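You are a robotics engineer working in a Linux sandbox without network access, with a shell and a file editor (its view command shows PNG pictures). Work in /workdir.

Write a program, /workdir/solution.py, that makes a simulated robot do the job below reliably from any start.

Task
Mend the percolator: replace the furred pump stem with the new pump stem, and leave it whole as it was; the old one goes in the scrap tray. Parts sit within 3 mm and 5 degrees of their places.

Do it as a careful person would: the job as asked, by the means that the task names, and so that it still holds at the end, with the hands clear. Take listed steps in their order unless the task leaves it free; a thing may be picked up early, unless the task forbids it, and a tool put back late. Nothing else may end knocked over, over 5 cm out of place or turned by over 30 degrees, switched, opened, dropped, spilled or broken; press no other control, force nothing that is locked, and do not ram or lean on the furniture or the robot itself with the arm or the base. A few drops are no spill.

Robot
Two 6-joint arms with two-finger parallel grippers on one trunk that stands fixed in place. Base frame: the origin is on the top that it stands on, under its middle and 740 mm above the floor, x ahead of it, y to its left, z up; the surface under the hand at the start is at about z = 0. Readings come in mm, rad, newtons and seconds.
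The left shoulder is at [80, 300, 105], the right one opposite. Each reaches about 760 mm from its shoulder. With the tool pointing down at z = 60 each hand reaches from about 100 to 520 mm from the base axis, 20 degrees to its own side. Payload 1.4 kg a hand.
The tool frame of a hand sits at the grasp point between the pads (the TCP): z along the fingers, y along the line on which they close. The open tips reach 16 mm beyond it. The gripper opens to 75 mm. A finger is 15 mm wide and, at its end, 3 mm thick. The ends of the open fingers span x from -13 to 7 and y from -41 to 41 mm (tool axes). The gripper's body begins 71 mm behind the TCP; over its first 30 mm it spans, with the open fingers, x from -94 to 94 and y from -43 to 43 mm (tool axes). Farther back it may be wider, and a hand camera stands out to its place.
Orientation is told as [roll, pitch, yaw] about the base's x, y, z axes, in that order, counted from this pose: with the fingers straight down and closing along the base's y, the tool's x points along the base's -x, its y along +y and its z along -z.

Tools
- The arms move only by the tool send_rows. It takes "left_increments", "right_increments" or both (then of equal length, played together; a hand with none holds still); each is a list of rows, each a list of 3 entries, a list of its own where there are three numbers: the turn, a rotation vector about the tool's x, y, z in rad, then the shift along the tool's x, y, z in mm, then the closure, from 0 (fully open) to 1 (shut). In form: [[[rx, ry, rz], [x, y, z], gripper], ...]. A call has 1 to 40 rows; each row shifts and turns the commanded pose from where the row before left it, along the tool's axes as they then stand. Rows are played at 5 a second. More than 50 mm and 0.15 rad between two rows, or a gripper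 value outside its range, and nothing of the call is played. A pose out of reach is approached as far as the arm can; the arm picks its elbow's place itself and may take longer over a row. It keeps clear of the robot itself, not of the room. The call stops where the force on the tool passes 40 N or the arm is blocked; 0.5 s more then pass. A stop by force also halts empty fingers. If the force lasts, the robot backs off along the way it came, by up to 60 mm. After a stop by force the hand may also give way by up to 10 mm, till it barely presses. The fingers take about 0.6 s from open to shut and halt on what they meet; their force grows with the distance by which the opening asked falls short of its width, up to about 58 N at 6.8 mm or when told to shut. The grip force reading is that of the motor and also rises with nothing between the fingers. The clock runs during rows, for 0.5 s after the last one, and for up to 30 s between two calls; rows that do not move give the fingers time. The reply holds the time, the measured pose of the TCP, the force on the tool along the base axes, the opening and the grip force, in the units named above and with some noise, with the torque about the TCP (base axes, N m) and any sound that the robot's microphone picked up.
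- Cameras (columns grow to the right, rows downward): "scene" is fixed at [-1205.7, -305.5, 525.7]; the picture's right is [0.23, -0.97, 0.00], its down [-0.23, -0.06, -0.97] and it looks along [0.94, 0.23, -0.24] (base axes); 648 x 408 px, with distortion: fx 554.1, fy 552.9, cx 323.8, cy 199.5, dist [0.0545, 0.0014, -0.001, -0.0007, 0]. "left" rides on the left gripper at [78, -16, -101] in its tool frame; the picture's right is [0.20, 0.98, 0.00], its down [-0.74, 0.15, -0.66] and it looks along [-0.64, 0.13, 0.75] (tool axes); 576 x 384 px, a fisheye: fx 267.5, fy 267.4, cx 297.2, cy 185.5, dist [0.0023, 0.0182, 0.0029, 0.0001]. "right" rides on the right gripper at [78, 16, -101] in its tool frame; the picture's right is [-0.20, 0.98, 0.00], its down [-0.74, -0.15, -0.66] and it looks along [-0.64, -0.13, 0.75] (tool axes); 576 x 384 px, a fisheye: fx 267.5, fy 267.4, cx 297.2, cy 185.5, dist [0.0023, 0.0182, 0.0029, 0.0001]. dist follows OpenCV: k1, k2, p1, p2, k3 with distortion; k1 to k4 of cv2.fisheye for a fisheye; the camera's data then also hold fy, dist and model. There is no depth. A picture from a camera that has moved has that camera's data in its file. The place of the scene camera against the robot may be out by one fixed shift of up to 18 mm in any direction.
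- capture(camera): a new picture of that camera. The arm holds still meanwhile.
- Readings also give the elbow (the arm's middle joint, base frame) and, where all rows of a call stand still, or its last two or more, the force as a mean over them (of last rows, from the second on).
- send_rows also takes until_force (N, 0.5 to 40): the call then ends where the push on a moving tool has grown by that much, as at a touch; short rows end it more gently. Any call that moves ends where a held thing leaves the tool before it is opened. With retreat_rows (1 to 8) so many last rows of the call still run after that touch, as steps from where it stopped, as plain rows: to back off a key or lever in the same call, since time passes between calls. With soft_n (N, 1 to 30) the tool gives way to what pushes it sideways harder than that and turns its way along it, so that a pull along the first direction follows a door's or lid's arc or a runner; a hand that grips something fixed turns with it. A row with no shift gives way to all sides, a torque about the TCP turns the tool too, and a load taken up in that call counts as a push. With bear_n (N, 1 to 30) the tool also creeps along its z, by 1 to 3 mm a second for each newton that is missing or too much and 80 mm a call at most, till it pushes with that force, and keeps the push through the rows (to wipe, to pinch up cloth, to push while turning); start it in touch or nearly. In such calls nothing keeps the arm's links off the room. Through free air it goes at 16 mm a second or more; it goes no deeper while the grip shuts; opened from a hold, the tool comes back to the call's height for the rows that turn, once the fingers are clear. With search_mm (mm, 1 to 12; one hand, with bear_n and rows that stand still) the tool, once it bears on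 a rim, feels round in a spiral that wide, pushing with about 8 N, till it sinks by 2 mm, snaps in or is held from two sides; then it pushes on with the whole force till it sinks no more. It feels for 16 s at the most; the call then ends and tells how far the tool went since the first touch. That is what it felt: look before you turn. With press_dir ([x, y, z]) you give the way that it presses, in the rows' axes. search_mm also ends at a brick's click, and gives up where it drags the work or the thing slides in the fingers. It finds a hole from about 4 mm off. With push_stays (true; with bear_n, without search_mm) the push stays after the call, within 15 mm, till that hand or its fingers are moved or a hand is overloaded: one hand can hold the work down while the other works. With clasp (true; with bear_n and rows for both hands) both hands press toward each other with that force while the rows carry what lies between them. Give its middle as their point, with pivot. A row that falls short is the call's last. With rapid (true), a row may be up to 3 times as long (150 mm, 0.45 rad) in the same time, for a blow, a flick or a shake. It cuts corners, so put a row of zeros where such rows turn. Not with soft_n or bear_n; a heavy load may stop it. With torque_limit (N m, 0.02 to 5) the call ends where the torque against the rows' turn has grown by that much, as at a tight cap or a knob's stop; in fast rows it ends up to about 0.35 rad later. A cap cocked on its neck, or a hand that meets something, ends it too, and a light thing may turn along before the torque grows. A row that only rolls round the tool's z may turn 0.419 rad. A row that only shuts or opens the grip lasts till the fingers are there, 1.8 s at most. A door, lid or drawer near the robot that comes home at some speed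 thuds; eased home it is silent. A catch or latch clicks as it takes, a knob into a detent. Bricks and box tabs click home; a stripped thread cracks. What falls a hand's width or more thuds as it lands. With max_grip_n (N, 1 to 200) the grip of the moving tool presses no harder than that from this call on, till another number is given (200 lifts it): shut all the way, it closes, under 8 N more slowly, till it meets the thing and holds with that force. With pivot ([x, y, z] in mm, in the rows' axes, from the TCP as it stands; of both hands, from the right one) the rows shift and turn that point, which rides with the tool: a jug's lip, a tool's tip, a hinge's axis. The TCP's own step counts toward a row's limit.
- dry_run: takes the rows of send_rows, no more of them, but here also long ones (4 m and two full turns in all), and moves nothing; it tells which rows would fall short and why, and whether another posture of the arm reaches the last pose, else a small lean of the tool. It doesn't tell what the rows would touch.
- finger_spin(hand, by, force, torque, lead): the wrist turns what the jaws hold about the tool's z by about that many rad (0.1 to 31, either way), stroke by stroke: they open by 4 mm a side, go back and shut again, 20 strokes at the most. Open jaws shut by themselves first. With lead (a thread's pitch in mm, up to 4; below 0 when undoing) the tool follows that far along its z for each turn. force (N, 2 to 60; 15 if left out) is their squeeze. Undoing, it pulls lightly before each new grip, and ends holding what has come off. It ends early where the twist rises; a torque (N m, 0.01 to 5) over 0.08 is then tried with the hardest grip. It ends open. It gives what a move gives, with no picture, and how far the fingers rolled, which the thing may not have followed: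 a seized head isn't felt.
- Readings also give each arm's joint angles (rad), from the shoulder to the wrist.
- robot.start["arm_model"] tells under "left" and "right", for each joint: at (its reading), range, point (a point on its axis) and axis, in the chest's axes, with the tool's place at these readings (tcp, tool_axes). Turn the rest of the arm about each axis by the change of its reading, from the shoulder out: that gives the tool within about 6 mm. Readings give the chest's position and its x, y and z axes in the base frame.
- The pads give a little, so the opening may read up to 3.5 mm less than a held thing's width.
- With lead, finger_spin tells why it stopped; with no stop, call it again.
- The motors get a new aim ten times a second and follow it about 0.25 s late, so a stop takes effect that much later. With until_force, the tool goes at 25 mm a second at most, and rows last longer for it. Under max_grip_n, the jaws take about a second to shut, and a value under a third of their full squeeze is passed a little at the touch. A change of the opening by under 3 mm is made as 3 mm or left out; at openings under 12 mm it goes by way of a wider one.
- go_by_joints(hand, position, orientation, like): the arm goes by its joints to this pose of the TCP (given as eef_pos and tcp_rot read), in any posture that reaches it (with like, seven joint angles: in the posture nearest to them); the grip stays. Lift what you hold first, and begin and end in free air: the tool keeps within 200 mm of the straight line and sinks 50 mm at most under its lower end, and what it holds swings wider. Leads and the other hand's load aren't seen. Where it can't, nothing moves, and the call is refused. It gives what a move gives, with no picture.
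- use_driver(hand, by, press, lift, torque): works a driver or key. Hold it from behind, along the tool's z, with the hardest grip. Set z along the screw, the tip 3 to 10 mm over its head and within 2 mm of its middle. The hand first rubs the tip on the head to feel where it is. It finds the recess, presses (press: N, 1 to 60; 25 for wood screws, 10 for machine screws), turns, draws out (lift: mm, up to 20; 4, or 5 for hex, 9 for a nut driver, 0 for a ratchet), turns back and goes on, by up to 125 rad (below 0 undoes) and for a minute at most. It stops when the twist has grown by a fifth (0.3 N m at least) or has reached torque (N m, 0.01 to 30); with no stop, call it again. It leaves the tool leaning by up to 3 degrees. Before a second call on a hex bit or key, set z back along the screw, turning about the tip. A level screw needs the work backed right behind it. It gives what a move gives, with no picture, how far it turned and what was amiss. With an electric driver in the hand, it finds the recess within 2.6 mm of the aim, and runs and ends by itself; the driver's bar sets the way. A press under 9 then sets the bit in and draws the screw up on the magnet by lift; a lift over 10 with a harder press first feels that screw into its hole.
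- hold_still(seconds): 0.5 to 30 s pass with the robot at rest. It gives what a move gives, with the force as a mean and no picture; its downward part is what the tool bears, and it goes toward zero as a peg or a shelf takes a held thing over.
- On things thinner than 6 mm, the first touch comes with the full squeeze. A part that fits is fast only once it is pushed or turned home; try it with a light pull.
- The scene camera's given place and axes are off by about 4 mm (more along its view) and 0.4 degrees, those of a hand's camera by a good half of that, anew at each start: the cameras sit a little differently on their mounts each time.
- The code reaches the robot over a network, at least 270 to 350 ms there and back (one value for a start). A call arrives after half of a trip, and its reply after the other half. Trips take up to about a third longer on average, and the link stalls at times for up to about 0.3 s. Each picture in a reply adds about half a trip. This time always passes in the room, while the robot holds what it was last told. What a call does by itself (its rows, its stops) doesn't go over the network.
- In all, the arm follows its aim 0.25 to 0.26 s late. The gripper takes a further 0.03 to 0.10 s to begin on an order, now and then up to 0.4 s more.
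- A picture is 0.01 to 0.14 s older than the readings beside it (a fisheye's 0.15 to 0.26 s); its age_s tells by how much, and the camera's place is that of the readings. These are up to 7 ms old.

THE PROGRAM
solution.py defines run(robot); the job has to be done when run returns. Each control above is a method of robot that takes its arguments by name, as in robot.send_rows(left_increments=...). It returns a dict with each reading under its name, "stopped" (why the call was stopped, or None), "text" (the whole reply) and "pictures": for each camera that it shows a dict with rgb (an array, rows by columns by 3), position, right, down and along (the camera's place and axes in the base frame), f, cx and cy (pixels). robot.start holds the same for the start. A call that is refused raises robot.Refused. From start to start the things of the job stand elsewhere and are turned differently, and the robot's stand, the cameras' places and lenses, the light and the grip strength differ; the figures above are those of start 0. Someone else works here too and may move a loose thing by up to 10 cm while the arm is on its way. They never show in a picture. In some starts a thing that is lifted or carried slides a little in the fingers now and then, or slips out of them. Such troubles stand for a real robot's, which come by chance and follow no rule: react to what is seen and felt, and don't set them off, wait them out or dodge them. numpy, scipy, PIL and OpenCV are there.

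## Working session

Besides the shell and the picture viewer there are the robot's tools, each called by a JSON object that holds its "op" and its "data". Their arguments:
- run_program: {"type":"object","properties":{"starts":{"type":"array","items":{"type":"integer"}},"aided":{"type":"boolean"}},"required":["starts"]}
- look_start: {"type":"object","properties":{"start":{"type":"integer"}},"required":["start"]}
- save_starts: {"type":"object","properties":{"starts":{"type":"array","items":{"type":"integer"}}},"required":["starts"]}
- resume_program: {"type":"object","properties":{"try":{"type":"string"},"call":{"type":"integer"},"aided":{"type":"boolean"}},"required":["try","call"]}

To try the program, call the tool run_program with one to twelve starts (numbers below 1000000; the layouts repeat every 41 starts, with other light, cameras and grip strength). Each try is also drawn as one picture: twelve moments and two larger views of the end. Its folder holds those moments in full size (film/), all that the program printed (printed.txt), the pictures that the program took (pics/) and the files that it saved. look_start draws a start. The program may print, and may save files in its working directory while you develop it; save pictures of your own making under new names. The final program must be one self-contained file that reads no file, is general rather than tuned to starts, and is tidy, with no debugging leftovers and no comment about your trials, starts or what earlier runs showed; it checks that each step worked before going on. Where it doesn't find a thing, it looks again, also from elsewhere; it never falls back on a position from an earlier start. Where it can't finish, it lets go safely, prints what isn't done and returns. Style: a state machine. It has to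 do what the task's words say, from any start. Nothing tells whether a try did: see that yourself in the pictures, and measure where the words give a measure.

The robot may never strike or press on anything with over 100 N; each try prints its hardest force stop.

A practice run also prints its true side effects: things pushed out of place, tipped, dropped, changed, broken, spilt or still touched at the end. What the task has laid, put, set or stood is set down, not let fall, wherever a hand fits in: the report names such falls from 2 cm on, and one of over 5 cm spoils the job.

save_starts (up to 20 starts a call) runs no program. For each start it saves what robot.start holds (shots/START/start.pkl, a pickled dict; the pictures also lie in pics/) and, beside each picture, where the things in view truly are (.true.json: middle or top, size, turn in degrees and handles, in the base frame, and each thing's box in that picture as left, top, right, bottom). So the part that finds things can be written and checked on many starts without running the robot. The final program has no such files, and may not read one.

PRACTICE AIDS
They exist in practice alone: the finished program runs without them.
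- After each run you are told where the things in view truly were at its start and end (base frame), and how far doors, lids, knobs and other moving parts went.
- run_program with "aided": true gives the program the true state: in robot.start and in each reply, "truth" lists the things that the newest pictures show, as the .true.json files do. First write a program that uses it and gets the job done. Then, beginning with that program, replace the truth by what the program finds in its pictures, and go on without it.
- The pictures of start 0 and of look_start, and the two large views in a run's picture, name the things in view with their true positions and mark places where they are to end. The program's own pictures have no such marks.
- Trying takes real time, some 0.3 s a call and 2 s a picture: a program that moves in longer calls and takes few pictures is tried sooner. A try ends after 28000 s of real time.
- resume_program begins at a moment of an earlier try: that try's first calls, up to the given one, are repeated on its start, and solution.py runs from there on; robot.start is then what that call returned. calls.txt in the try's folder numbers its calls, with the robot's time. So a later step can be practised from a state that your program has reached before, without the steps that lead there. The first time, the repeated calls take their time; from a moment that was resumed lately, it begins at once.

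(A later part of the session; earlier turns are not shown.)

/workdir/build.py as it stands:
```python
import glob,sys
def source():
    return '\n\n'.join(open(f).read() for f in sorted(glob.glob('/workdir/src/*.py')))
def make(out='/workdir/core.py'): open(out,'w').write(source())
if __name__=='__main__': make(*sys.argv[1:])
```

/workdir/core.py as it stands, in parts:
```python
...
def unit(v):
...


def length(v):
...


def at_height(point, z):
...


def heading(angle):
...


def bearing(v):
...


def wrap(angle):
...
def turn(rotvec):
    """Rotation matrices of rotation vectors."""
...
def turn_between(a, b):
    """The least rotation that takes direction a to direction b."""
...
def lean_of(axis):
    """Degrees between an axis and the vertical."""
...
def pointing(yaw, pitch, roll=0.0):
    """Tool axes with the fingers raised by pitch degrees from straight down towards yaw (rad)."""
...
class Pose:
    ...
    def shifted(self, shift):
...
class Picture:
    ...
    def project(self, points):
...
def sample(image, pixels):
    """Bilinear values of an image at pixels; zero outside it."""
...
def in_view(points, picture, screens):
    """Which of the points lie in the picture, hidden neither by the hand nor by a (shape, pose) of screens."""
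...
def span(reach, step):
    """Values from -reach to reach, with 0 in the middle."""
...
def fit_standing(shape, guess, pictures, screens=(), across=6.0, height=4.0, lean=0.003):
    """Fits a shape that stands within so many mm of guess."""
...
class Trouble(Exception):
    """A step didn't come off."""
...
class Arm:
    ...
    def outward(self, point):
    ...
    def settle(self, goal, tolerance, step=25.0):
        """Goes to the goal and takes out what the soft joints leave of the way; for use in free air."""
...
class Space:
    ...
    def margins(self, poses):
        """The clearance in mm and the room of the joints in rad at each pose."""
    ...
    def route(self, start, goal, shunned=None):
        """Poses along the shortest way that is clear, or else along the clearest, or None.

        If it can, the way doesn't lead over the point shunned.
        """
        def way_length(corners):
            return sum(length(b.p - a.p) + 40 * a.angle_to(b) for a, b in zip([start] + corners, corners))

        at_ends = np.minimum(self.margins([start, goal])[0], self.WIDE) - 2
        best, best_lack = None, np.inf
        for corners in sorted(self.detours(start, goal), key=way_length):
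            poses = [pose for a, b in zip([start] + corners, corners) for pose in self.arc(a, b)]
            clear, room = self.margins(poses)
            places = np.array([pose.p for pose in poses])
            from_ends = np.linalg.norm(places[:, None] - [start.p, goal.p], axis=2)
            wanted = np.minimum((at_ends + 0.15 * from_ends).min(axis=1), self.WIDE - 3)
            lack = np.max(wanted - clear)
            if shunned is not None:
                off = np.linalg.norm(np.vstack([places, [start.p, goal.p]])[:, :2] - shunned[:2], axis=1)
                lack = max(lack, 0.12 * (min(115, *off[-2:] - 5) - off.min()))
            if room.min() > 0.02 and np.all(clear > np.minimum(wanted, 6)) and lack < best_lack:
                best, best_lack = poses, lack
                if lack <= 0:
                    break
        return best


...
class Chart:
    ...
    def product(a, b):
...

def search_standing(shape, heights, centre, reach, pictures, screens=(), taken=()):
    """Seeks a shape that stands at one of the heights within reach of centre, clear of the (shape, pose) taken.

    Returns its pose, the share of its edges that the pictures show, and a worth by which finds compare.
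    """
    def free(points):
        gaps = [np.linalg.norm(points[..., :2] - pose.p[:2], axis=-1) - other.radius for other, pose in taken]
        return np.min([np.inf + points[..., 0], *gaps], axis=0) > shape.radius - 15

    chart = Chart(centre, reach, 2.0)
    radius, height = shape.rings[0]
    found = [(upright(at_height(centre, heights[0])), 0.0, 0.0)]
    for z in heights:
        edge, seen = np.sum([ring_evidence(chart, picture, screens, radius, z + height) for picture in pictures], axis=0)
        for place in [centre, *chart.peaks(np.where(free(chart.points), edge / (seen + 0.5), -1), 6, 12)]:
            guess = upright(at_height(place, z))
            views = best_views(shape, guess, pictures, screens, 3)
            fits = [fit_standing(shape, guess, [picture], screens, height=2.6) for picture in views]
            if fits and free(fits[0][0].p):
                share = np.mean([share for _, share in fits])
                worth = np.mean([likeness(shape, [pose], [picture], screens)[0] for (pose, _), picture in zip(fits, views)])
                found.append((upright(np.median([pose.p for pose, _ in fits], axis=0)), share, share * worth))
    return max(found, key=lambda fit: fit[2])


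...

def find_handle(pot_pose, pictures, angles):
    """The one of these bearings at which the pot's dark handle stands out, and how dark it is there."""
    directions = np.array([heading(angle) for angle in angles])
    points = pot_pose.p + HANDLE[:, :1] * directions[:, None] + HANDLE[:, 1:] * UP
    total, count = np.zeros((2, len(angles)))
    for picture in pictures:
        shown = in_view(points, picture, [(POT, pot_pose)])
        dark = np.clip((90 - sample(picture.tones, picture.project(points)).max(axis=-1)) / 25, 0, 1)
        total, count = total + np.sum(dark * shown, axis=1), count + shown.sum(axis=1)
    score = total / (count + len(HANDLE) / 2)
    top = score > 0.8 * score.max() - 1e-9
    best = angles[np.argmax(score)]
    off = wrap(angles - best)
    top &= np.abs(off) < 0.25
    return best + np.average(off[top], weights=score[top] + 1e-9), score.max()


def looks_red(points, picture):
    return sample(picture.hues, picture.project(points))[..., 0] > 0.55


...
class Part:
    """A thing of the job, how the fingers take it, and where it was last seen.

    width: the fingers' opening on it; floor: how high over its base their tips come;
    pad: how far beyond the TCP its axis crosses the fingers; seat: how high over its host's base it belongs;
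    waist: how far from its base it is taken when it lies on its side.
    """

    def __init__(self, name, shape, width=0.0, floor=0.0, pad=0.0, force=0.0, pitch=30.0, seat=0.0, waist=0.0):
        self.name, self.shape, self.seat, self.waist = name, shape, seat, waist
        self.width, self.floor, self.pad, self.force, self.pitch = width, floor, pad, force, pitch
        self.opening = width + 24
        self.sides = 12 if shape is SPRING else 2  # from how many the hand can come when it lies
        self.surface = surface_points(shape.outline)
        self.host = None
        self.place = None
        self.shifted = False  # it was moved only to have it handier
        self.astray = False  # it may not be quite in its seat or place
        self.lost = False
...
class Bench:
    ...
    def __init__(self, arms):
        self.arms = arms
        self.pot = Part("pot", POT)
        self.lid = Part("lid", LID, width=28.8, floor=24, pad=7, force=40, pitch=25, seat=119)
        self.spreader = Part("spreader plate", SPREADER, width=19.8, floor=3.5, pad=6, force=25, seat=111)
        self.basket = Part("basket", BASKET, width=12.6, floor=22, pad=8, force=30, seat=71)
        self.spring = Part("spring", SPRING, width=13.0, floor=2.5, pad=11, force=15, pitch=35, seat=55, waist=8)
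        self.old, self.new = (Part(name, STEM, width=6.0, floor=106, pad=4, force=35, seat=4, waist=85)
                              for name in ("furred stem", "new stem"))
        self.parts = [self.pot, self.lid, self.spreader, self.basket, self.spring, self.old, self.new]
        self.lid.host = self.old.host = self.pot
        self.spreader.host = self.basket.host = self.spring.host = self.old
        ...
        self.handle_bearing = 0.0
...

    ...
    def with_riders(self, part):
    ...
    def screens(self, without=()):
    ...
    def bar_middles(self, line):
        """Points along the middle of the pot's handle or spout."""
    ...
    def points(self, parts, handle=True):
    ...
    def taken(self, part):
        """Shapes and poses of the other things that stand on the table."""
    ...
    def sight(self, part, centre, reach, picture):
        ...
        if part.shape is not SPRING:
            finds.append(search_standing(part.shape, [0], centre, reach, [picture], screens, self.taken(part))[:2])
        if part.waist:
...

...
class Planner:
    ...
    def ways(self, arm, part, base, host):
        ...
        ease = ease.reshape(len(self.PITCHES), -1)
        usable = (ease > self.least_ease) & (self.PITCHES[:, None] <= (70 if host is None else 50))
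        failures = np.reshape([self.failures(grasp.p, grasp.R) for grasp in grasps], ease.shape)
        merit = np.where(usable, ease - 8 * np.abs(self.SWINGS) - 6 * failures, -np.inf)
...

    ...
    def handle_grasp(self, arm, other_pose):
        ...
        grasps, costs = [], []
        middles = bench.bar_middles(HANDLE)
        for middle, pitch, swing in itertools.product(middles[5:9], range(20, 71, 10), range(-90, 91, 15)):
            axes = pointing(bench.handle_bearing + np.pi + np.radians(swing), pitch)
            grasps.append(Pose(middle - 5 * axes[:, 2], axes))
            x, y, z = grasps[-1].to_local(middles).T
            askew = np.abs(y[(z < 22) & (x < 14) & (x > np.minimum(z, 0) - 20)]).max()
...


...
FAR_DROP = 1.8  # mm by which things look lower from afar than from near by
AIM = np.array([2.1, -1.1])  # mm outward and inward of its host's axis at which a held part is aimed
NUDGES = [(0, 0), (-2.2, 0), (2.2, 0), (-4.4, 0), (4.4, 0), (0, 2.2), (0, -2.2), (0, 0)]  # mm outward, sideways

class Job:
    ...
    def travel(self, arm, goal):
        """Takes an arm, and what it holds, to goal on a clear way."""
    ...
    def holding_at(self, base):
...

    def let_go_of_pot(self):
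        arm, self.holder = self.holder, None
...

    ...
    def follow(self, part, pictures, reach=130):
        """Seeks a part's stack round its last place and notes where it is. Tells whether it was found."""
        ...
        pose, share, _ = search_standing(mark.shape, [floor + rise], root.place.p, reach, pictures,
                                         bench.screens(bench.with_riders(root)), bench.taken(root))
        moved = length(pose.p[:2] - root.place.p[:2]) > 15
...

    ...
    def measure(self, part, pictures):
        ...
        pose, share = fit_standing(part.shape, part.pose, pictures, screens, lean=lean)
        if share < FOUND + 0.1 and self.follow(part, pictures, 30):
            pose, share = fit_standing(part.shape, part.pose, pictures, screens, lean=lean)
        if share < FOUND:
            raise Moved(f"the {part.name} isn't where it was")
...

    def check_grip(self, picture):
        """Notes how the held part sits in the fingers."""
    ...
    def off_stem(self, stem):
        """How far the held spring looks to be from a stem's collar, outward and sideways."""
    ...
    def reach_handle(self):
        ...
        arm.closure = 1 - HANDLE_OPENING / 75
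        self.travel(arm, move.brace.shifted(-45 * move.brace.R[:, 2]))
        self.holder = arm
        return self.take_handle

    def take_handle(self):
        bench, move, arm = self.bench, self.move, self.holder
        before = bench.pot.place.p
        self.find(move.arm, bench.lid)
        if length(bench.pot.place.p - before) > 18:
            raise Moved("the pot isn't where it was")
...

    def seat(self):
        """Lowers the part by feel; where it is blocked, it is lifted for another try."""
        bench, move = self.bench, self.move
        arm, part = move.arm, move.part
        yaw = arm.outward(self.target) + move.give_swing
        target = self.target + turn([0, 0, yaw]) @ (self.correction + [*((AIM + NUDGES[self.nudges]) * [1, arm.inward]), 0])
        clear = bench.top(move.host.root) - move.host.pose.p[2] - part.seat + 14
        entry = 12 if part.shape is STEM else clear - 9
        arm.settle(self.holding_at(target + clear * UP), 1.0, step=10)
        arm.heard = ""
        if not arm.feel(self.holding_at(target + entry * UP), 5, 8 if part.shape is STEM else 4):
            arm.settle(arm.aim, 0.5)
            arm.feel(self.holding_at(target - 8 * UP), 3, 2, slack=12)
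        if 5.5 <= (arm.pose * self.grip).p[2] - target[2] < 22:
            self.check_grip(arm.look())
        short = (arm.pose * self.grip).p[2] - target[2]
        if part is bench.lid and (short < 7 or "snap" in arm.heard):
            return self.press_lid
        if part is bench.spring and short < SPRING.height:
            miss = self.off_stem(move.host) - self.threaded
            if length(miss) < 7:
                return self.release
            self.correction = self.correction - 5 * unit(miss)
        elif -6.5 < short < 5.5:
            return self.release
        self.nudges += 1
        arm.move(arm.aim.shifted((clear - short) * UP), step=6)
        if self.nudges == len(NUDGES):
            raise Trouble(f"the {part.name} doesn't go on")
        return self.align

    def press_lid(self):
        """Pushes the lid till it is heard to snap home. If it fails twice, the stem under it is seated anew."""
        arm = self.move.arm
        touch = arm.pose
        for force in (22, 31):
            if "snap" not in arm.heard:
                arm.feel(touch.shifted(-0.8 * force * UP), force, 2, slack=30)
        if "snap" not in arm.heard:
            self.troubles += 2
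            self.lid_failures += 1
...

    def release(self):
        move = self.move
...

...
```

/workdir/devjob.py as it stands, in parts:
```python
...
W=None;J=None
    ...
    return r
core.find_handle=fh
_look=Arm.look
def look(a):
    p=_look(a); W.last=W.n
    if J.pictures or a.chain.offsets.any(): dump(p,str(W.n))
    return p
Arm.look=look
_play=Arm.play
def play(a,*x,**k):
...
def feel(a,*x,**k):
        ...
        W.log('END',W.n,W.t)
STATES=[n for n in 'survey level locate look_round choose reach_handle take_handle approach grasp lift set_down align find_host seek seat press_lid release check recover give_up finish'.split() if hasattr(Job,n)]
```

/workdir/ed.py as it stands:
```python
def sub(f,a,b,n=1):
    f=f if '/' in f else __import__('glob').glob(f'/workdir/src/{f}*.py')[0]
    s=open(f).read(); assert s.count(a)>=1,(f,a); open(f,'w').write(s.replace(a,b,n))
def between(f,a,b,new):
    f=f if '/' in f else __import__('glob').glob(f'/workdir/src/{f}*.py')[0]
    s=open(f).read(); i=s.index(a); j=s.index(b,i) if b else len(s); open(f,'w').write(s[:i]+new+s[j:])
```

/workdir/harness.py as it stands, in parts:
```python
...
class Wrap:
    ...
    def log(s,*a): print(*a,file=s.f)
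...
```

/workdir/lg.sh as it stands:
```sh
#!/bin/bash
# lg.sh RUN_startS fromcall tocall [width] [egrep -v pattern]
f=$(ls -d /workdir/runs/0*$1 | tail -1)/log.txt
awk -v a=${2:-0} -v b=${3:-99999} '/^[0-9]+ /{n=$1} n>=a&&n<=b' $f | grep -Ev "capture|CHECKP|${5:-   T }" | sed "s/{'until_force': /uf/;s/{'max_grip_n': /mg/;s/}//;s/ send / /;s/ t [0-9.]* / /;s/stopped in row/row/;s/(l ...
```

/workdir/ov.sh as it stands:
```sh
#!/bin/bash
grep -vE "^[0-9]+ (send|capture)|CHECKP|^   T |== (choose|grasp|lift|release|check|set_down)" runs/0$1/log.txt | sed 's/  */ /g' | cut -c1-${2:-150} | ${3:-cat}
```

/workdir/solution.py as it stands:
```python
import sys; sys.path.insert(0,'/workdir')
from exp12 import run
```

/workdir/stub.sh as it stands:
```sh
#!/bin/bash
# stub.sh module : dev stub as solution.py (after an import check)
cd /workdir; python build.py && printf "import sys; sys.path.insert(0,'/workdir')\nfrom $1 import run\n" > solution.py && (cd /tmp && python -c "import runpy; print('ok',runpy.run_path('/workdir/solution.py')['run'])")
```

```bash
cd /workdir && cat > e_tmp.py <<'E'
from ed import *
# 1 route from a joint's end
sub('40','''        at_ends = np.minimum(self.margins([start, goal])[0], self.WIDE) - 2
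''','''        at_ends, (start_room, _) = self.margins([start, goal])
        at_ends, least_room = np.minimum(at_ends, self.WIDE) - 2, min(0.02, start_room - 0.02)
''')
sub('40','if room.min() > 0.02 and','if room.min() > least_room and')
# 2 lean
sub('45','def search_standing(shape, heights, centre, reach, pictures, screens=(), taken=()):','def search_standing(shape, heights, centre, reach, pictures, screens=(), taken=(), lean=0.003):')
sub('45','fits = [fit_standing(shape, guess, [picture], screens, height=2.6) for picture in views]','fits = [fit_standing(shape, guess, [picture], screens, height=2.6, lean=lean) for picture in views]')
sub('60','bench.screens(bench.with_riders(root)), bench.taken(root))','bench.screens(bench.with_riders(root)), bench.taken(root), lean=0.02)')
sub('50','finds.append(search_standing(part.shape, [0], centre, reach, [picture], screens, self.taken(part))[:2])','finds.append(search_standing(part.shape, [0], centre, reach, [picture], screens, self.taken(part), 0.02)[:2])')
sub('60','''        if share < FOUND + 0.1 and self.follow(part, pictures, 30):
            pose, share = fit_standing(part.shape, part.pose, pictures, screens, lean=lean)
''','''        if share < FOUND + 0.1:
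            self.follow(part, pictures, 30)
            pose, share = fit_standing(part.shape, part.pose, pictures, screens, lean=0.03)
''')
# 4 handle
between('45','def find_handle','def looks_red','''def darkest(values, points, pictures, pot_pose):
    """The value whose row of points lies on the pot's dark handle, and how dark that row looks."""
    total, count = np.zeros((2, len(values)))
    for picture in pictures:
        shown = in_view(points, picture, [(POT, pot_pose)])
        dark = np.clip((90 - sample(picture.tones, picture.project(points)).max(axis=-1)) / 25, 0, 1)
        total, count = total + np.sum(dark * shown, axis=1), count + shown.sum(axis=1)
    score = total / (count + points.shape[1] / 2)
    best = np.argmax(score)
    top = (score >= 0.8 * score[best]) & (np.linalg.norm(points - points[best], axis=2).max(axis=1) < 24)
    return values[best] + np.average(wrap(values - values[best])[top], weights=score[top] + 1e-9), score[best]


def find_handle(pot_pose, pictures, angles):
    """The one of these bearings at which the pot's handle stands out, and how dark it is there."""
    directions = np.array([heading(angle) for angle in angles])
    return darkest(angles, pot_pose.p + HANDLE[:, :1] * directions[:, None] + HANDLE[:, 1:] * UP, pictures, pot_pose)


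''')
E
python - <<'E'
print(open('/workdir/e_tmp.py').read()[:0])
E
cat >> e_tmp.py <<'E'
# cleaner: darkness gives weights
between('45','def darkest','def looks_red','''def darkest(points, pictures, pot_pose):
    """Weights that pick out the rows of points which lie on the pot's dark handle, and how dark the best row looks."""
    total, count = np.zeros((2, len(points)))
    for picture in pictures:
        shown = in_view(points, picture, [(POT, pot_pose)])
        dark = np.clip((90 - sample(picture.tones, picture.project(points)).max(axis=-1)) / 25, 0, 1)
        total, count = total + np.sum(dark * shown, axis=1), count + shown.sum(axis=1)
    score = total / (count + points.shape[1] / 2) + 1e-9
    near = np.linalg.norm(points - points[np.argmax(score)], axis=2).max(axis=1) < 24
    weights = score * near * (score > 0.8 * score.max())
    return weights / weights.sum(), score.max()


def find_handle(pot_pose, pictures, angles):
    """The one of these bearings at which the pot's handle stands out, and how dark it is there."""
    directions = np.array([heading(angle) for angle in angles])
    weights, dark = darkest(pot_pose.p + HANDLE[:, :1] * directions[:, None] + HANDLE[:, 1:] * UP, pictures, pot_pose)
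    return bearing(weights @ directions), dark


''')
sub('60','''        self.travel(arm, move.brace.shifted(-45 * move.brace.R[:, 2]))
        self.holder = arm
        return self.take_handle
''','''        self.travel(arm, move.brace.shifted(-45 * move.brace.R[:, 2]))
        shifts = span(20, 1)[:, None] * move.brace.R[:, 1]
        weights, dark = darkest(bench.bar_middles(HANDLE[5:10]) + shifts[:, None], [arm.look()], bench.pot.place)
        if dark > 0.5:
            move.brace = move.brace.shifted(weights @ shifts)
        arm.settle(move.brace.shifted(-45 * move.brace.R[:, 2]), 1.5)
        self.holder = arm
        return self.take_handle
''')
sub('55','''        middles = bench.bar_middles(HANDLE)
        for middle, pitch, swing in itertools.product(middles[5:9], range(20, 71, 10), range(-90, 91, 15)):
            axes = pointing(bench.handle_bearing + np.pi + np.radians(swing), pitch)
''','''        middles = bench.bar_middles(HANDLE)
        slant = turn_between(UP, middles[5] - middles[9])
        for middle, pitch, swing in itertools.product(middles[5:9], range(20, 71, 10), range(-90, 91, 15)):
            axes = slant @ pointing(bench.handle_bearing + np.pi + np.radians(swing), pitch)
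''')
# 3 lid
sub('55','''        usable = (ease > self.least_ease) & (self.PITCHES[:, None] <= (70 if host is None else 50))
''','''        flattest = 70 if host is None else 35 if part is bench.lid else 50  # a flat push on the lid slides the pot
        usable = (ease > self.least_ease) & (self.PITCHES[:, None] <= flattest)
''')
sub('50','''    waist: how far from its base it is taken when it lies on its side.
    """

    def __init__(self, name, shape, width=0.0, floor=0.0, pad=0.0, force=0.0, pitch=30.0, seat=0.0, waist=0.0):
        self.name, self.shape, self.seat, self.waist = name, shape, seat, waist
''','''    lead: how far outward of its host's axis it is aimed; waist: how far from its base it is taken when it lies.
    """

    def __init__(self, name, shape, width=0.0, floor=0.0, pad=0.0, force=0.0, pitch=30.0, seat=0.0, lead=0.0, waist=0.0):
        self.name, self.shape, self.seat, self.lead, self.waist = name, shape, seat, lead, waist
''')
sub('50','pitch=25, seat=119)','pitch=25, seat=119, lead=0.5)')
sub('50','force=25, seat=111)','force=25, seat=111, lead=0.8)')
sub('50','force=30, seat=71)','force=30, seat=71, lead=1.6)')
sub('50','pitch=35, seat=55, waist=8)','pitch=35, seat=55, lead=2.8, waist=8)')
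sub('50','force=35, seat=4, waist=85)','force=35, seat=4, lead=1.6, waist=85)')
sub('60','''AIM = np.array([2.1, -1.1])  # mm outward and inward of its host's axis at which a held part is aimed
''','''SIDE_LEAD = -1.1  # mm inward of its host's axis at which a held part is aimed
''')
between('60','    def seat(self):','    def release(self):','''    def seat(self):
        """Lowers the part by feel."""
        bench, move = self.bench, self.move
        arm, part = move.arm, move.part
        nudge = np.add(NUDGES[self.nudges], (part.lead, SIDE_LEAD)) * [1, arm.inward]
        target = self.target + self.correction + turn([0, 0, arm.outward(self.target) + move.give_swing]) @ [*nudge, 0]
        clear = self.clearance()
        entry = 12 if part.shape is STEM else clear - 9
        arm.settle(self.holding_at(target + clear * UP), 1.0, step=10)
        arm.heard = ""
        if not arm.feel(self.holding_at(target + entry * UP), 5, 8 if part.shape is STEM else 4):
            arm.settle(arm.aim, 0.5)
            arm.feel(self.holding_at(target - 8 * UP), 3, 2, slack=12)
        if 5.5 <= self.shortfall() < 22:
            self.check_grip(arm.look())
        short = self.shortfall()
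        if part is bench.lid and (short < 7 or "snap" in arm.heard):
            return self.press_lid
        if part is bench.spring and short < SPRING.height:
            miss = self.off_stem(move.host) - self.threaded
            if length(miss) < 7:
                return self.release
            self.correction = self.correction - 5 * turn([0, 0, bearing(arm.aim.R[:, 2])]) @ unit(miss)
        elif -6.5 < short < 5.5:
            return self.release
        return self.back_off

    def back_off(self):
        """Lifts a part that is blocked, for another try."""
        arm = self.move.arm
        self.nudges += 1
        arm.move(arm.aim.shifted((self.clearance() - self.shortfall()) * UP), step=6)
        if self.nudges == len(NUDGES):
            raise Trouble(f"the {self.move.part.name} doesn't go on")
        return self.align

    def press_lid(self):
        """Pushes the lid till it is heard to snap home.

        A lid that cocks leans the way it has to go. If a level one fails twice, the stem under it is seated anew.
        """
        arm, lid = self.move.arm, self.bench.lid
        touch = arm.pose
        for force in (22, 31):
            if "snap" not in arm.heard:
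                arm.feel(touch.shifted(-0.8 * force * UP), force, 2, slack=30)
            arm.move(arm.pose.shifted(1.5 * UP), step=8)
            if "snap" in arm.heard:
                return self.release
            self.check_grip(arm.look())
            if lean_of(lid.place.R[:, 2]) > 2.5:
                self.correction = self.correction + 3 * unit(at_height(lid.place.R[:, 2], 0))
                return self.back_off
        self.troubles += 2
        self.lid_failures += 1
        lid.astray = True
        self.bench.new.astray = self.lid_failures % 2 == 0
        return self.release

''')
sub('60','''    def let_go_of_pot(self):''','''    def clearance(self):
        """How far over its seat the held part is clear of its host's stack."""
        move = self.move
        return self.bench.top(move.host.root) - move.end[2] + 14

    def shortfall(self):
        """How far over its seat the held part is."""
        return (self.move.arm.pose * self.grip).p[2] - self.target[2]

    def let_go_of_pot(self):''')
sub('/workdir/devjob.py','seat press_lid','seat back_off press_lid')
sub('/workdir/devjob.py',"core.find_handle=fh\n","""core.find_handle=fh
_dk=core.darkest
def dk(points,*a):
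    r=_dk(points,*a)
    if points.shape[1]==5: W.log('   bar shift %.1f dark %.2f width %d'%(r[0]@span(20,1),r[1],(r[0]>0).sum()))
    return r
core.darkest=dk
""")
E
python e_tmp.py && echo '{"ck":"runs/041_start74/ck_250.pkl","stop":1,"do":"J.correction=3*heading(np.radians(-40))"}' > conf.json && ./stub.sh devjob
```

```text
ok <function run at 0x7fb03d00f560>
```

{"op": "resume_program", "data": {"try": "041_start74", "call": 250, "aided": true}}

```text
start 74: the program ran to its end; ended at 638 s after 56 calls; force stops 0; side effects: none; picture: runs/043_start74/film.png
truly, at the start (base frame, mm): percolator pot middle [298.0, 106.0, 63.0], turned -105.0 degrees; new pump stem middle [115.0, -55.0, 69.0], turned 58.0 degrees; percolator lid middle [299.0, 112.0, 143.0], turned -105.0 degrees; perc scrap top [350.0, -150.0, 4.0], turned -90.0 degrees; percolator leaflet middle [552.0, 299.0, 133.0], turned -100.0 degrees; scrap tray middle [350.0, -150.0, 14.0], turned -90.0 degrees; coffee can middle [670.0, -350.0, 70.0], turned -100.0 degrees
truly, at the end (base frame, mm): percolator pot middle [297.0, 108.0, 63.0], turned -104.0 degrees; new pump stem middle [300.0, 113.0, 73.0], turned 101.0 degrees; spreader plate middle [301.0, 113.0, 122.0], turned -104.0 degrees; percolator lid middle [298.0, 113.0, 143.0], turned -95.0 degrees; furred pump stem middle [352.0, -154.0, 73.0], turned -127.0 degrees; perc scrap top [350.0, -150.0, 4.0], turned -90.0 degrees; scrap tray middle [350.0, -150.0, 14.0], turned -90.0 degrees; percolator leaflet middle [552.0, 299.0, 133.0], turned -100.0 degrees
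The percolator is mended.
```

```bash
cd /workdir && ./lg.sh 43_start74 250 330 170 "search_s|command off" | head -70
```

```text
251 l 16  [326.8,215.0,208.1] F [0.4,-0.3,-0.8] w 28.6 36.5
253 l 18  [210.1,63.3,205.6] F [-0.1,1.6,-0.4] w 28.6 36.5
   fit_held LID [211.1  61.4 162.4] lean [-0.2 -0.1] q 0.85 err [1.1 2.4 1.4] tilt 1
   fit_stan POT [296.6 114.5  -1.7] lean [0.8 0.2] q 0.70 err [-1.   1.7 -1.7] tilt 0
== seat call 254
   REL lid out -0.3 side -0.0 pitch 25 nudge 0
255 l 11  [298.0,115.2,195.7] F [-1.1,0.0,-1.9] w 28.6 37.5
256 l 1  [301.1,115.8,195.8] F [-0.4,0.0,-1.3] w 28.6 37.0
257 l 3 uf5 [301.7,115.8,187.4] F [0.7,-0.4,0.0] w 28.6 37.0
258 l 1  [300.6,115.5,186.4] F [0.7,0.2,-0.1] w 28.6 37.1
259 l 1  [300.6,115.5,186.4] F [0.8,-0.9,-0.1] w 28.6 37.0
260 l 1  [300.3,115.7,186.4] F [0.0,-0.8,0.3] w 28.6 37.4
261 l 1  [300.2,115.6,186.9] F [0.4,-0.2,-0.2] w 28.6 37.0
262 l 18 uf3 [300.3,115.0,167.0] F [-0.1,0.8,0.2] w 28.6 37.5 row 13 TOUCH
263 l 8 uf3 [299.9,115.2,166.6] F [0.1,-0.3,-0.4] w 28.6 37.0 row 4 TOUCH
   feel short 14.0
   fit_held LID [301.1 113.4 122.7] lean [-0.4  0. ] q 0.66 err [ 0.1  1.4 -0.3] tilt 1
== press_lid call 264
265 l 9 uf22 [300.0,115.3,163.3] F [-3.6,3.5,9.7] w 28.8 37.8 row 9 TOUCH
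   feel short 14.3
266 l 1  [299.7,114.4,164.1] F [-1.2,1.1,5.7] w 28.8 36.9
   fit_held LID [303.2 112.6 120.4] lean [-2.8  1.1] q 0.76 err [1.2 1.6 1.4] tilt 4
== back_off call 267
268 l 6  [299.0,114.8,193.8] F [-0.7,-0.7,-1.4] w 28.8 36.9
   T percopot [297.0,107.0] [0.0,125.0] t0 | newstem [300.0,112.0] [4.0,141.0] t0 | percolid [301.0,111.0] [148.0,203.0] t4 | scraptray [350.0,-150.0] [0.0,28.0] t0 | spr
== align call 268
269 l 6  [326.2,213.7,207.0] F [-1.4,-0.2,-1.3] w 28.8 37.1
271 l 18  [209.0,61.4,207.8] F [-0.3,1.4,-2.1] w 28.8 36.8
   fit_held LID [209.7  59.8 164.5] lean [ 0.2 -0.5] q 0.88 err [1.7 2.8 1.5] tilt 1
   fit_stan POT [296.9 114.8  -1.6] lean [ 0.8 -0.1] q 0.76 err [-1.6  2.  -1.6] tilt 0
== seat call 272
   REL lid out -0.2 side 1.1 pitch 25 nudge 1
273 l 11  [295.6,118.0,196.0] F [-1.5,-0.5,-1.5] w 28.8 37.0
274 l 1  [296.5,117.9,195.4] F [0.4,0.3,-1.5] w 28.8 36.9
275 l 3 uf5 [296.9,117.3,185.8] F [0.7,-0.1,0.1] w 28.8 36.8
276 l 1  [297.5,117.2,187.4] F [-0.3,0.7,-1.4] w 28.8 37.3
277 l 1  [297.2,117.7,186.9] F [0.7,-0.4,0.1] w 28.8 37.2
278 l 1  [296.1,117.7,186.9] F [1.4,-1.0,-0.2] w 28.8 37.5
279 l 1  [296.6,117.4,187.8] F [0.3,0.8,-1.7] w 28.8 37.3
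280 l 18 uf3 [296.9,116.6,163.0] F [-0.6,1.0,-0.5] w 28.6 37.1 row 15 TOUCH
   feel short 10.1
== press_lid call 280
281 l 9 uf22 [297.8,116.4,156.6] F [-4.1,4.1,19.1] w 28.6 37.1 heard: snap
282 l 2  [297.7,116.2,161.6] F [-0.3,0.3,-2.6] w 28.6 36.8
== release call 282
283 l 2  [298.7,115.9,162.3] F [-0.6,0.6,-0.6] w 52.6 0.1
284 l 4  [298.0,115.9,199.9] F [-0.8,0.8,-2.0] w 52.6 0.1
== check call 284
285 l 2  [300.5,134.3,221.3] F [0.0,0.5,-0.6] w 74.6 0.0
   fit_stan LID [298.7 116.1 118.2] lean [0.9 0.4] q 0.83 err [ 0.7  3.1 -0.8] tilt 0
   T percopot [297.0,108.0] [0.0,125.0] t0 | newstem [300.0,113.0] [4.0,141.0] t0 | percolid [298.0,113.0] [119.0,166.0] t0 | scraptray [350.0,-150.0] [0.0,28.0] t0 | spr
== choose call 286
== approach call 286 left furred stem -> [ 350. -152.    4.] pitch 40  swings [0. 0.]
287 l 19  [286.5,481.8,191.2] F [0.9,0.8,1.1] w 74.6 0.1
== grasp call 288
289 l 5  [361.1,518.6,169.5] F [2.0,1.0,1.2] w 74.6 0.0
   fit_stan STEM [367.1 520.9  -3.8] lean [ 0.1 -0.1] q 0.80 err [ 0.1 -1.1 -3.8] tilt 1
291 l 1  [362.8,517.4,165.6] F [-0.8,0.6,-0.7] w 30.7 0.0
292 l 8 uf5 [364.2,518.0,124.1] F [0.2,0.0,-0.1] w 30.2 0.1
293 l 1  [363.5,517.5,121.5] F [-0.5,0.0,0.9] w 30.2 0.0
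294 l 4 mg35 [363.7,517.5,121.6] F [0.1,0.2,0.7] w 5.8 30.1
== lift call 294
295 l 6 uf8 [363.1,516.3,154.9] F [-0.3,0.2,-1.0] w 5.8 30.4
   fit_held STEM [367.6 520.3  28.8] lean [-0.5 -0.8] q 0.86 err [ 0.6 -0.7 -4.2] tilt 1
== set_down call 296
297 l 38  [238.0,-74.9,185.5] F [-0.4,1.7,-1.5] w 5.8 30.2
299 l 9  [350.4,-150.9,176.4] F [1.2,-2.7,0.7] w 5.8 30.4
   fit_held STEM [ 349.7 -151.9   44.4] lean [-0.1 -0.4] q 0.81 err [ 0.7  3.1 -3.6] tilt 2
301 l 3  [351.1,-150.1,147.9] F [1.1,-1.7,0.4] w 5.8 30.1
302 l 13 uf4 [352.4,-153.2,131.3] F [0.5,-1.2,3.0] w 5.8 30.4 row 9 TOUCH
```

```bash
cd /workdir && ls runs/041_start66/ | grep ck_ | tr '\n' ' '; ./lg.sh 41_start66 135 150 170 "search_s|command off" | tail -22; echo '{"ck":"runs/041_start66/ck_150.pkl","stop":4}' > conf.json && ./stub.sh devjob
```

```text
ck_110.pkl ck_128.pkl ck_140.pkl ck_141.pkl ck_142.pkl ck_150.pkl ck_157.pkl ck_158.pkl ck_159.pkl ck_160.pkl ck_161.pkl ck_162.pkl ck_163.pkl ck_164.pkl ck_165.pkl ck_166.pkl ck_167.pkl ck_44.pkl ck_74.pkl ck_93.pkl == lift call 138
139 l 16 uf8 [436.8,275.3,160.6] F [-1.5,-0.2,-0.5] w 12.6 14.9
   T percopot [342.0,122.0] [0.0,125.0] t0 | newstem [267.0,-113.0] [0.0,137.0] t0 | spreaplat [403.0,482.0] [0.0,15.0] t0 | percolid [261.0,493.0] [0.0,47.0] t0 | scrapt
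== align call 140
141 l 30  [215.6,200.7,176.7] F [0.6,-0.5,0.6] w 0.0 34.2 heard: thud row 15 the held thing left the tool; the commanded pose is now the measured one
!!  align Slipped('something slipped from the left hand')
   T percopot [342.0,122.0] [0.0,125.0] t0 | newstem [267.0,-113.0] [0.0,137.0] t0 | spreaplat [403.0,482.0] [0.0,15.0] t0 | percolid [261.0,493.0] [0.0,47.0] t0 | scrapt
== recover call 141
142 l 2  [215.7,200.7,176.6] F [-0.7,0.0,0.1] w 37.0 0.0
   T percopot [342.0,122.0] [0.0,125.0] t0 | newstem [267.0,-113.0] [0.0,137.0] t0 | spreaplat [403.0,482.0] [0.0,15.0] t0 | percolid [261.0,493.0] [0.0,47.0] t0 | scrapt
== choose call 142
== seek call 142
143 l 3  [193.2,233.5,180.2] F [-0.6,0.0,-0.4] w 75.0 0.0
   sight spring reach 450 [246.4 248.6   7.9] yaw -129 lean 0 | true ([248.0,249.0,8.0],0)
145 l 4  [213.3,273.1,181.7] F [-0.9,-0.5,-0.9] w 75.0 0.1
147 l 22  [257.5,534.3,215.5] F [0.2,-0.8,-1.1] w 75.0 0.1
148 r 40  [368.5,-13.6,198.7] F [-1.0,-1.9,-1.0] w 74.8 0.1
149 r 11  [223.5,125.1,191.9] F [0.8,-0.7,-0.2] w 74.8 0.0
   sight spring reach 30 [248.7 247.2   7.2] yaw 62 lean 90 | true ([248.0,249.0,8.0],0)
   T percopot [342.0,122.0] [0.0,125.0] t0 | newstem [267.0,-113.0] [0.0,137.0] t0 | spreaplat [403.0,482.0] [0.0,15.0] t0 | percolid [261.0,493.0] [0.0,47.0] t0 | scrapt
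== choose call 150
== approach call 150 left spring -> [143.5 -34.9   0. ] pitch -35 35 swings [ 79.7 -90. ]
ok <function run at 0x7fe041e5b560>
```

{"op": "resume_program", "data": {"try": "041_start66", "call": 150, "aided": true}}

```text
start 66: the program ran to its end; ended at 634 s after 116 calls; force stops 0; side effects: none; picture: runs/044_start66/film.png
truly, at the start (base frame, mm): percolator pot middle [342.0, 122.0, 63.0], turned -151.0 degrees; new pump stem middle [267.0, -113.0, 69.0], turned 12.0 degrees; spreader plate middle [348.0, 125.0, 122.0], turned -151.0 degrees; percolator lid middle [348.0, 125.0, 143.0], turned -151.0 degrees; perc scrap top [400.0, -200.0, 4.0], turned -90.0 degrees; scrap tray middle [400.0, -200.0, 14.0], turned -90.0 degrees; percolator leaflet middle [669.0, 133.0, 133.0], turned -96.0 degrees; coffee can middle [720.0, -400.0, 70.0], turned -100.0 degrees
truly, at the end (base frame, mm): percolator pot middle [342.0, 122.0, 63.0], turned -151.0 degrees; new pump stem middle [349.0, 125.0, 73.0], turned 43.0 degrees; grounds basket middle [349.0, 125.0, 95.0], turned -146.0 degrees; spreader plate middle [403.0, 482.0, 8.0], turned -86.0 degrees; furred pump stem middle [442.0, 275.0, 69.0], turned -123.0 degrees; perc scrap top [400.0, -200.0, 4.0], turned -90.0 degrees; percolator leaflet middle [669.0, 133.0, 133.0], turned -96.0 degrees; scrap tray middle [400.0, -200.0, 14.0], turned -90.0 degrees
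grasp: the spring isn't as it looked
Not done: the spreader plate isn't seated on the new stem; the lid isn't seated on the pot; the furred stem isn't in the scrap tray
```

```bash
cd /workdir && ./ov.sh 44_start66 170 | head -70
```

```text
== approach call 150 left spring -> [143.5 -34.9 0. ] pitch -35 35 swings [ 79.7 -90. ]
 sight spring reach 130 [245.4 247.4 7.9] yaw 173 lean 0 | true ([248.0, 249.0, 8.0], 0)
 sight spring reach 30 [242.3 247.5 9.4] yaw -81 lean 0 | true ([248.0, 249.0, 8.0], 0)
!! grasp Moved("the spring isn't as it looked")
== recover call 157
 feel short 56.5
== approach call 158 right spring -> new stem pitch 35 swings [0. 0.]
 sight spring reach 130 [247.9 246. 6.7] yaw 75 lean 90 | true ([248.0, 249.0, 8.0], 0)
 sight spring reach 30 [249.4 248.1 6.9] yaw 155 lean 0 | true ([248.0, 249.0, 8.0], 0)
 fit_spri SPRING [249. 248. -0.9] lean [-0. 0.] q 0.71 err [ 1. -1. -0.9] tilt 0
== align call 175
 fit_stan STEM [ 267.7 -115.4 -1.7] lean [-0.5 -0.8] q 0.78 err [ 0.7 -2.4 -1.7] tilt 0
== seat call 179
 REL spring out 4.6 side 1.1 pitch 35 nudge 0
 feel short 8.3
 fit_stan STEM [ 272.9 -115. -2.5] lean [ 0.2 -0.3] q 0.90 err [ 0.9 -1. -2.5] tilt 0
 OFF new stem [ 0.1 -0.5 0. ]
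 search_s STEM [ 273.8 -114.8 -3.3] lean [0. 0.] q 0.88 err [ 1.8 -0.8 -3.3] tilt 0
== approach call 195 left new stem -> pot pitch 35 swings [0. 0.]
 search_s STEM [ 272.2 -116.4 -1.8] lean [0. 0.] q 0.82 err [ 0.2 -2.4 -1.8] tilt 0
 fit_stan STEM [ 271.7 -116.6 -1.5] lean [0.3 0.1] q 0.69 err [-0.3 -2.6 -1.5] tilt 0
 fit_held STEM [ 271. -115.4 35.8] lean [-0.3 0.1] q 0.86 err [ 0. -1.4 0.8] tilt 1
== align call 210
 fit_held STEM [351.2 205.4 139.3] lean [ 0.2 -0.1] q 0.77 err [ 0.2 -1.6 1.3] tilt 0
 fit_stan POT [345.6 124.1 0.8] lean [ 0.9 -0.3] q 0.86 err [-1.7 -0.8 0.8] tilt 0
== seat call 214
 REL new out -1.0 side -0.1 pitch 35 nudge 0
 feel short 7.5
 search_s POT [345.9 125.2 0.5] lean [0. 0.] q 0.89 err [-1.4 0.3 0.5] tilt 0
 fit_stan STEM [346.4 125.7 3.5] lean [ 0.9 -0.4] q 0.51 err [-2.6 1.7 -0.5] tilt 0
== approach call 225 left basket -> new stem pitch 30 swings [0. 0.]
 search_s BASKET [250.7 632.6 6.4] lean [0. 0.] q 0.68 err [-4.3 -0.4 6.4] tilt 0
 fit_stan BASKET [250.9 630.1 6.4] lean [ 0.5 -0.5] q 0.74 err [-4.1 -2.9 6.4] tilt 0
 fit_held BASKET [249.6 631. 39.8] lean [ 0.6 -0.3] q 0.69 err [-4.4 -2. 6.8] tilt 0
== align call 237
 fit_held BASKET [272.9 69.6 167.4] lean [0.4 0.1] q 0.85 err [-0.1 -1.4 1.4] tilt 1
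 fit_stan POT [346. 124.9 0.4] lean [ 0.8 -0.5] q 0.72 err [-1.2 -0. 0.4] tilt 0
 fit_stan STEM [346. 125.9 4.4] lean [ 2.2 -1.6] q 0.61 err [-3. 1.9 0.4] tilt 0
== seat call 241
 REL basket out -3.6 side -0.0 pitch 30 nudge 0
 feel short 74.7
== back_off call 248
== align call 249
 fit_held BASKET [271.9 68.7 168.2] lean [0.6 0.1] q 0.83 err [-0.1 -1.3 2.2] tilt 1
 fit_stan POT [345.5 125. 0.4] lean [ 0.9 -0.5] q 0.73 err [-1.7 0.1 0.4] tilt 0
 fit_stan STEM [352.4 124.3 4.4] lean [-2.5 -0.5] q 0.60 err [3.4 0.3 0.4] tilt 0
== seat call 253
 REL basket out 1.4 side 0.8 pitch 30 nudge 1
 feel short 8.2
 search_s POT [347.5 124.4 -0. ] lean [0. 0.] q 0.87 err [ 0.2 -0.5 -0. ] tilt 0
 fit_stan BASKET [347.4 125.1 77.1] lean [1.1 0.8] q 0.61 err [-1.6 0.1 2.1] tilt 0
END 266 633.3
```

```bash
cd /workdir && echo '{}' > conf.json && ./stub.sh devjob
```

```text
ok <function run at 0x7f9d3ba9f560>
```

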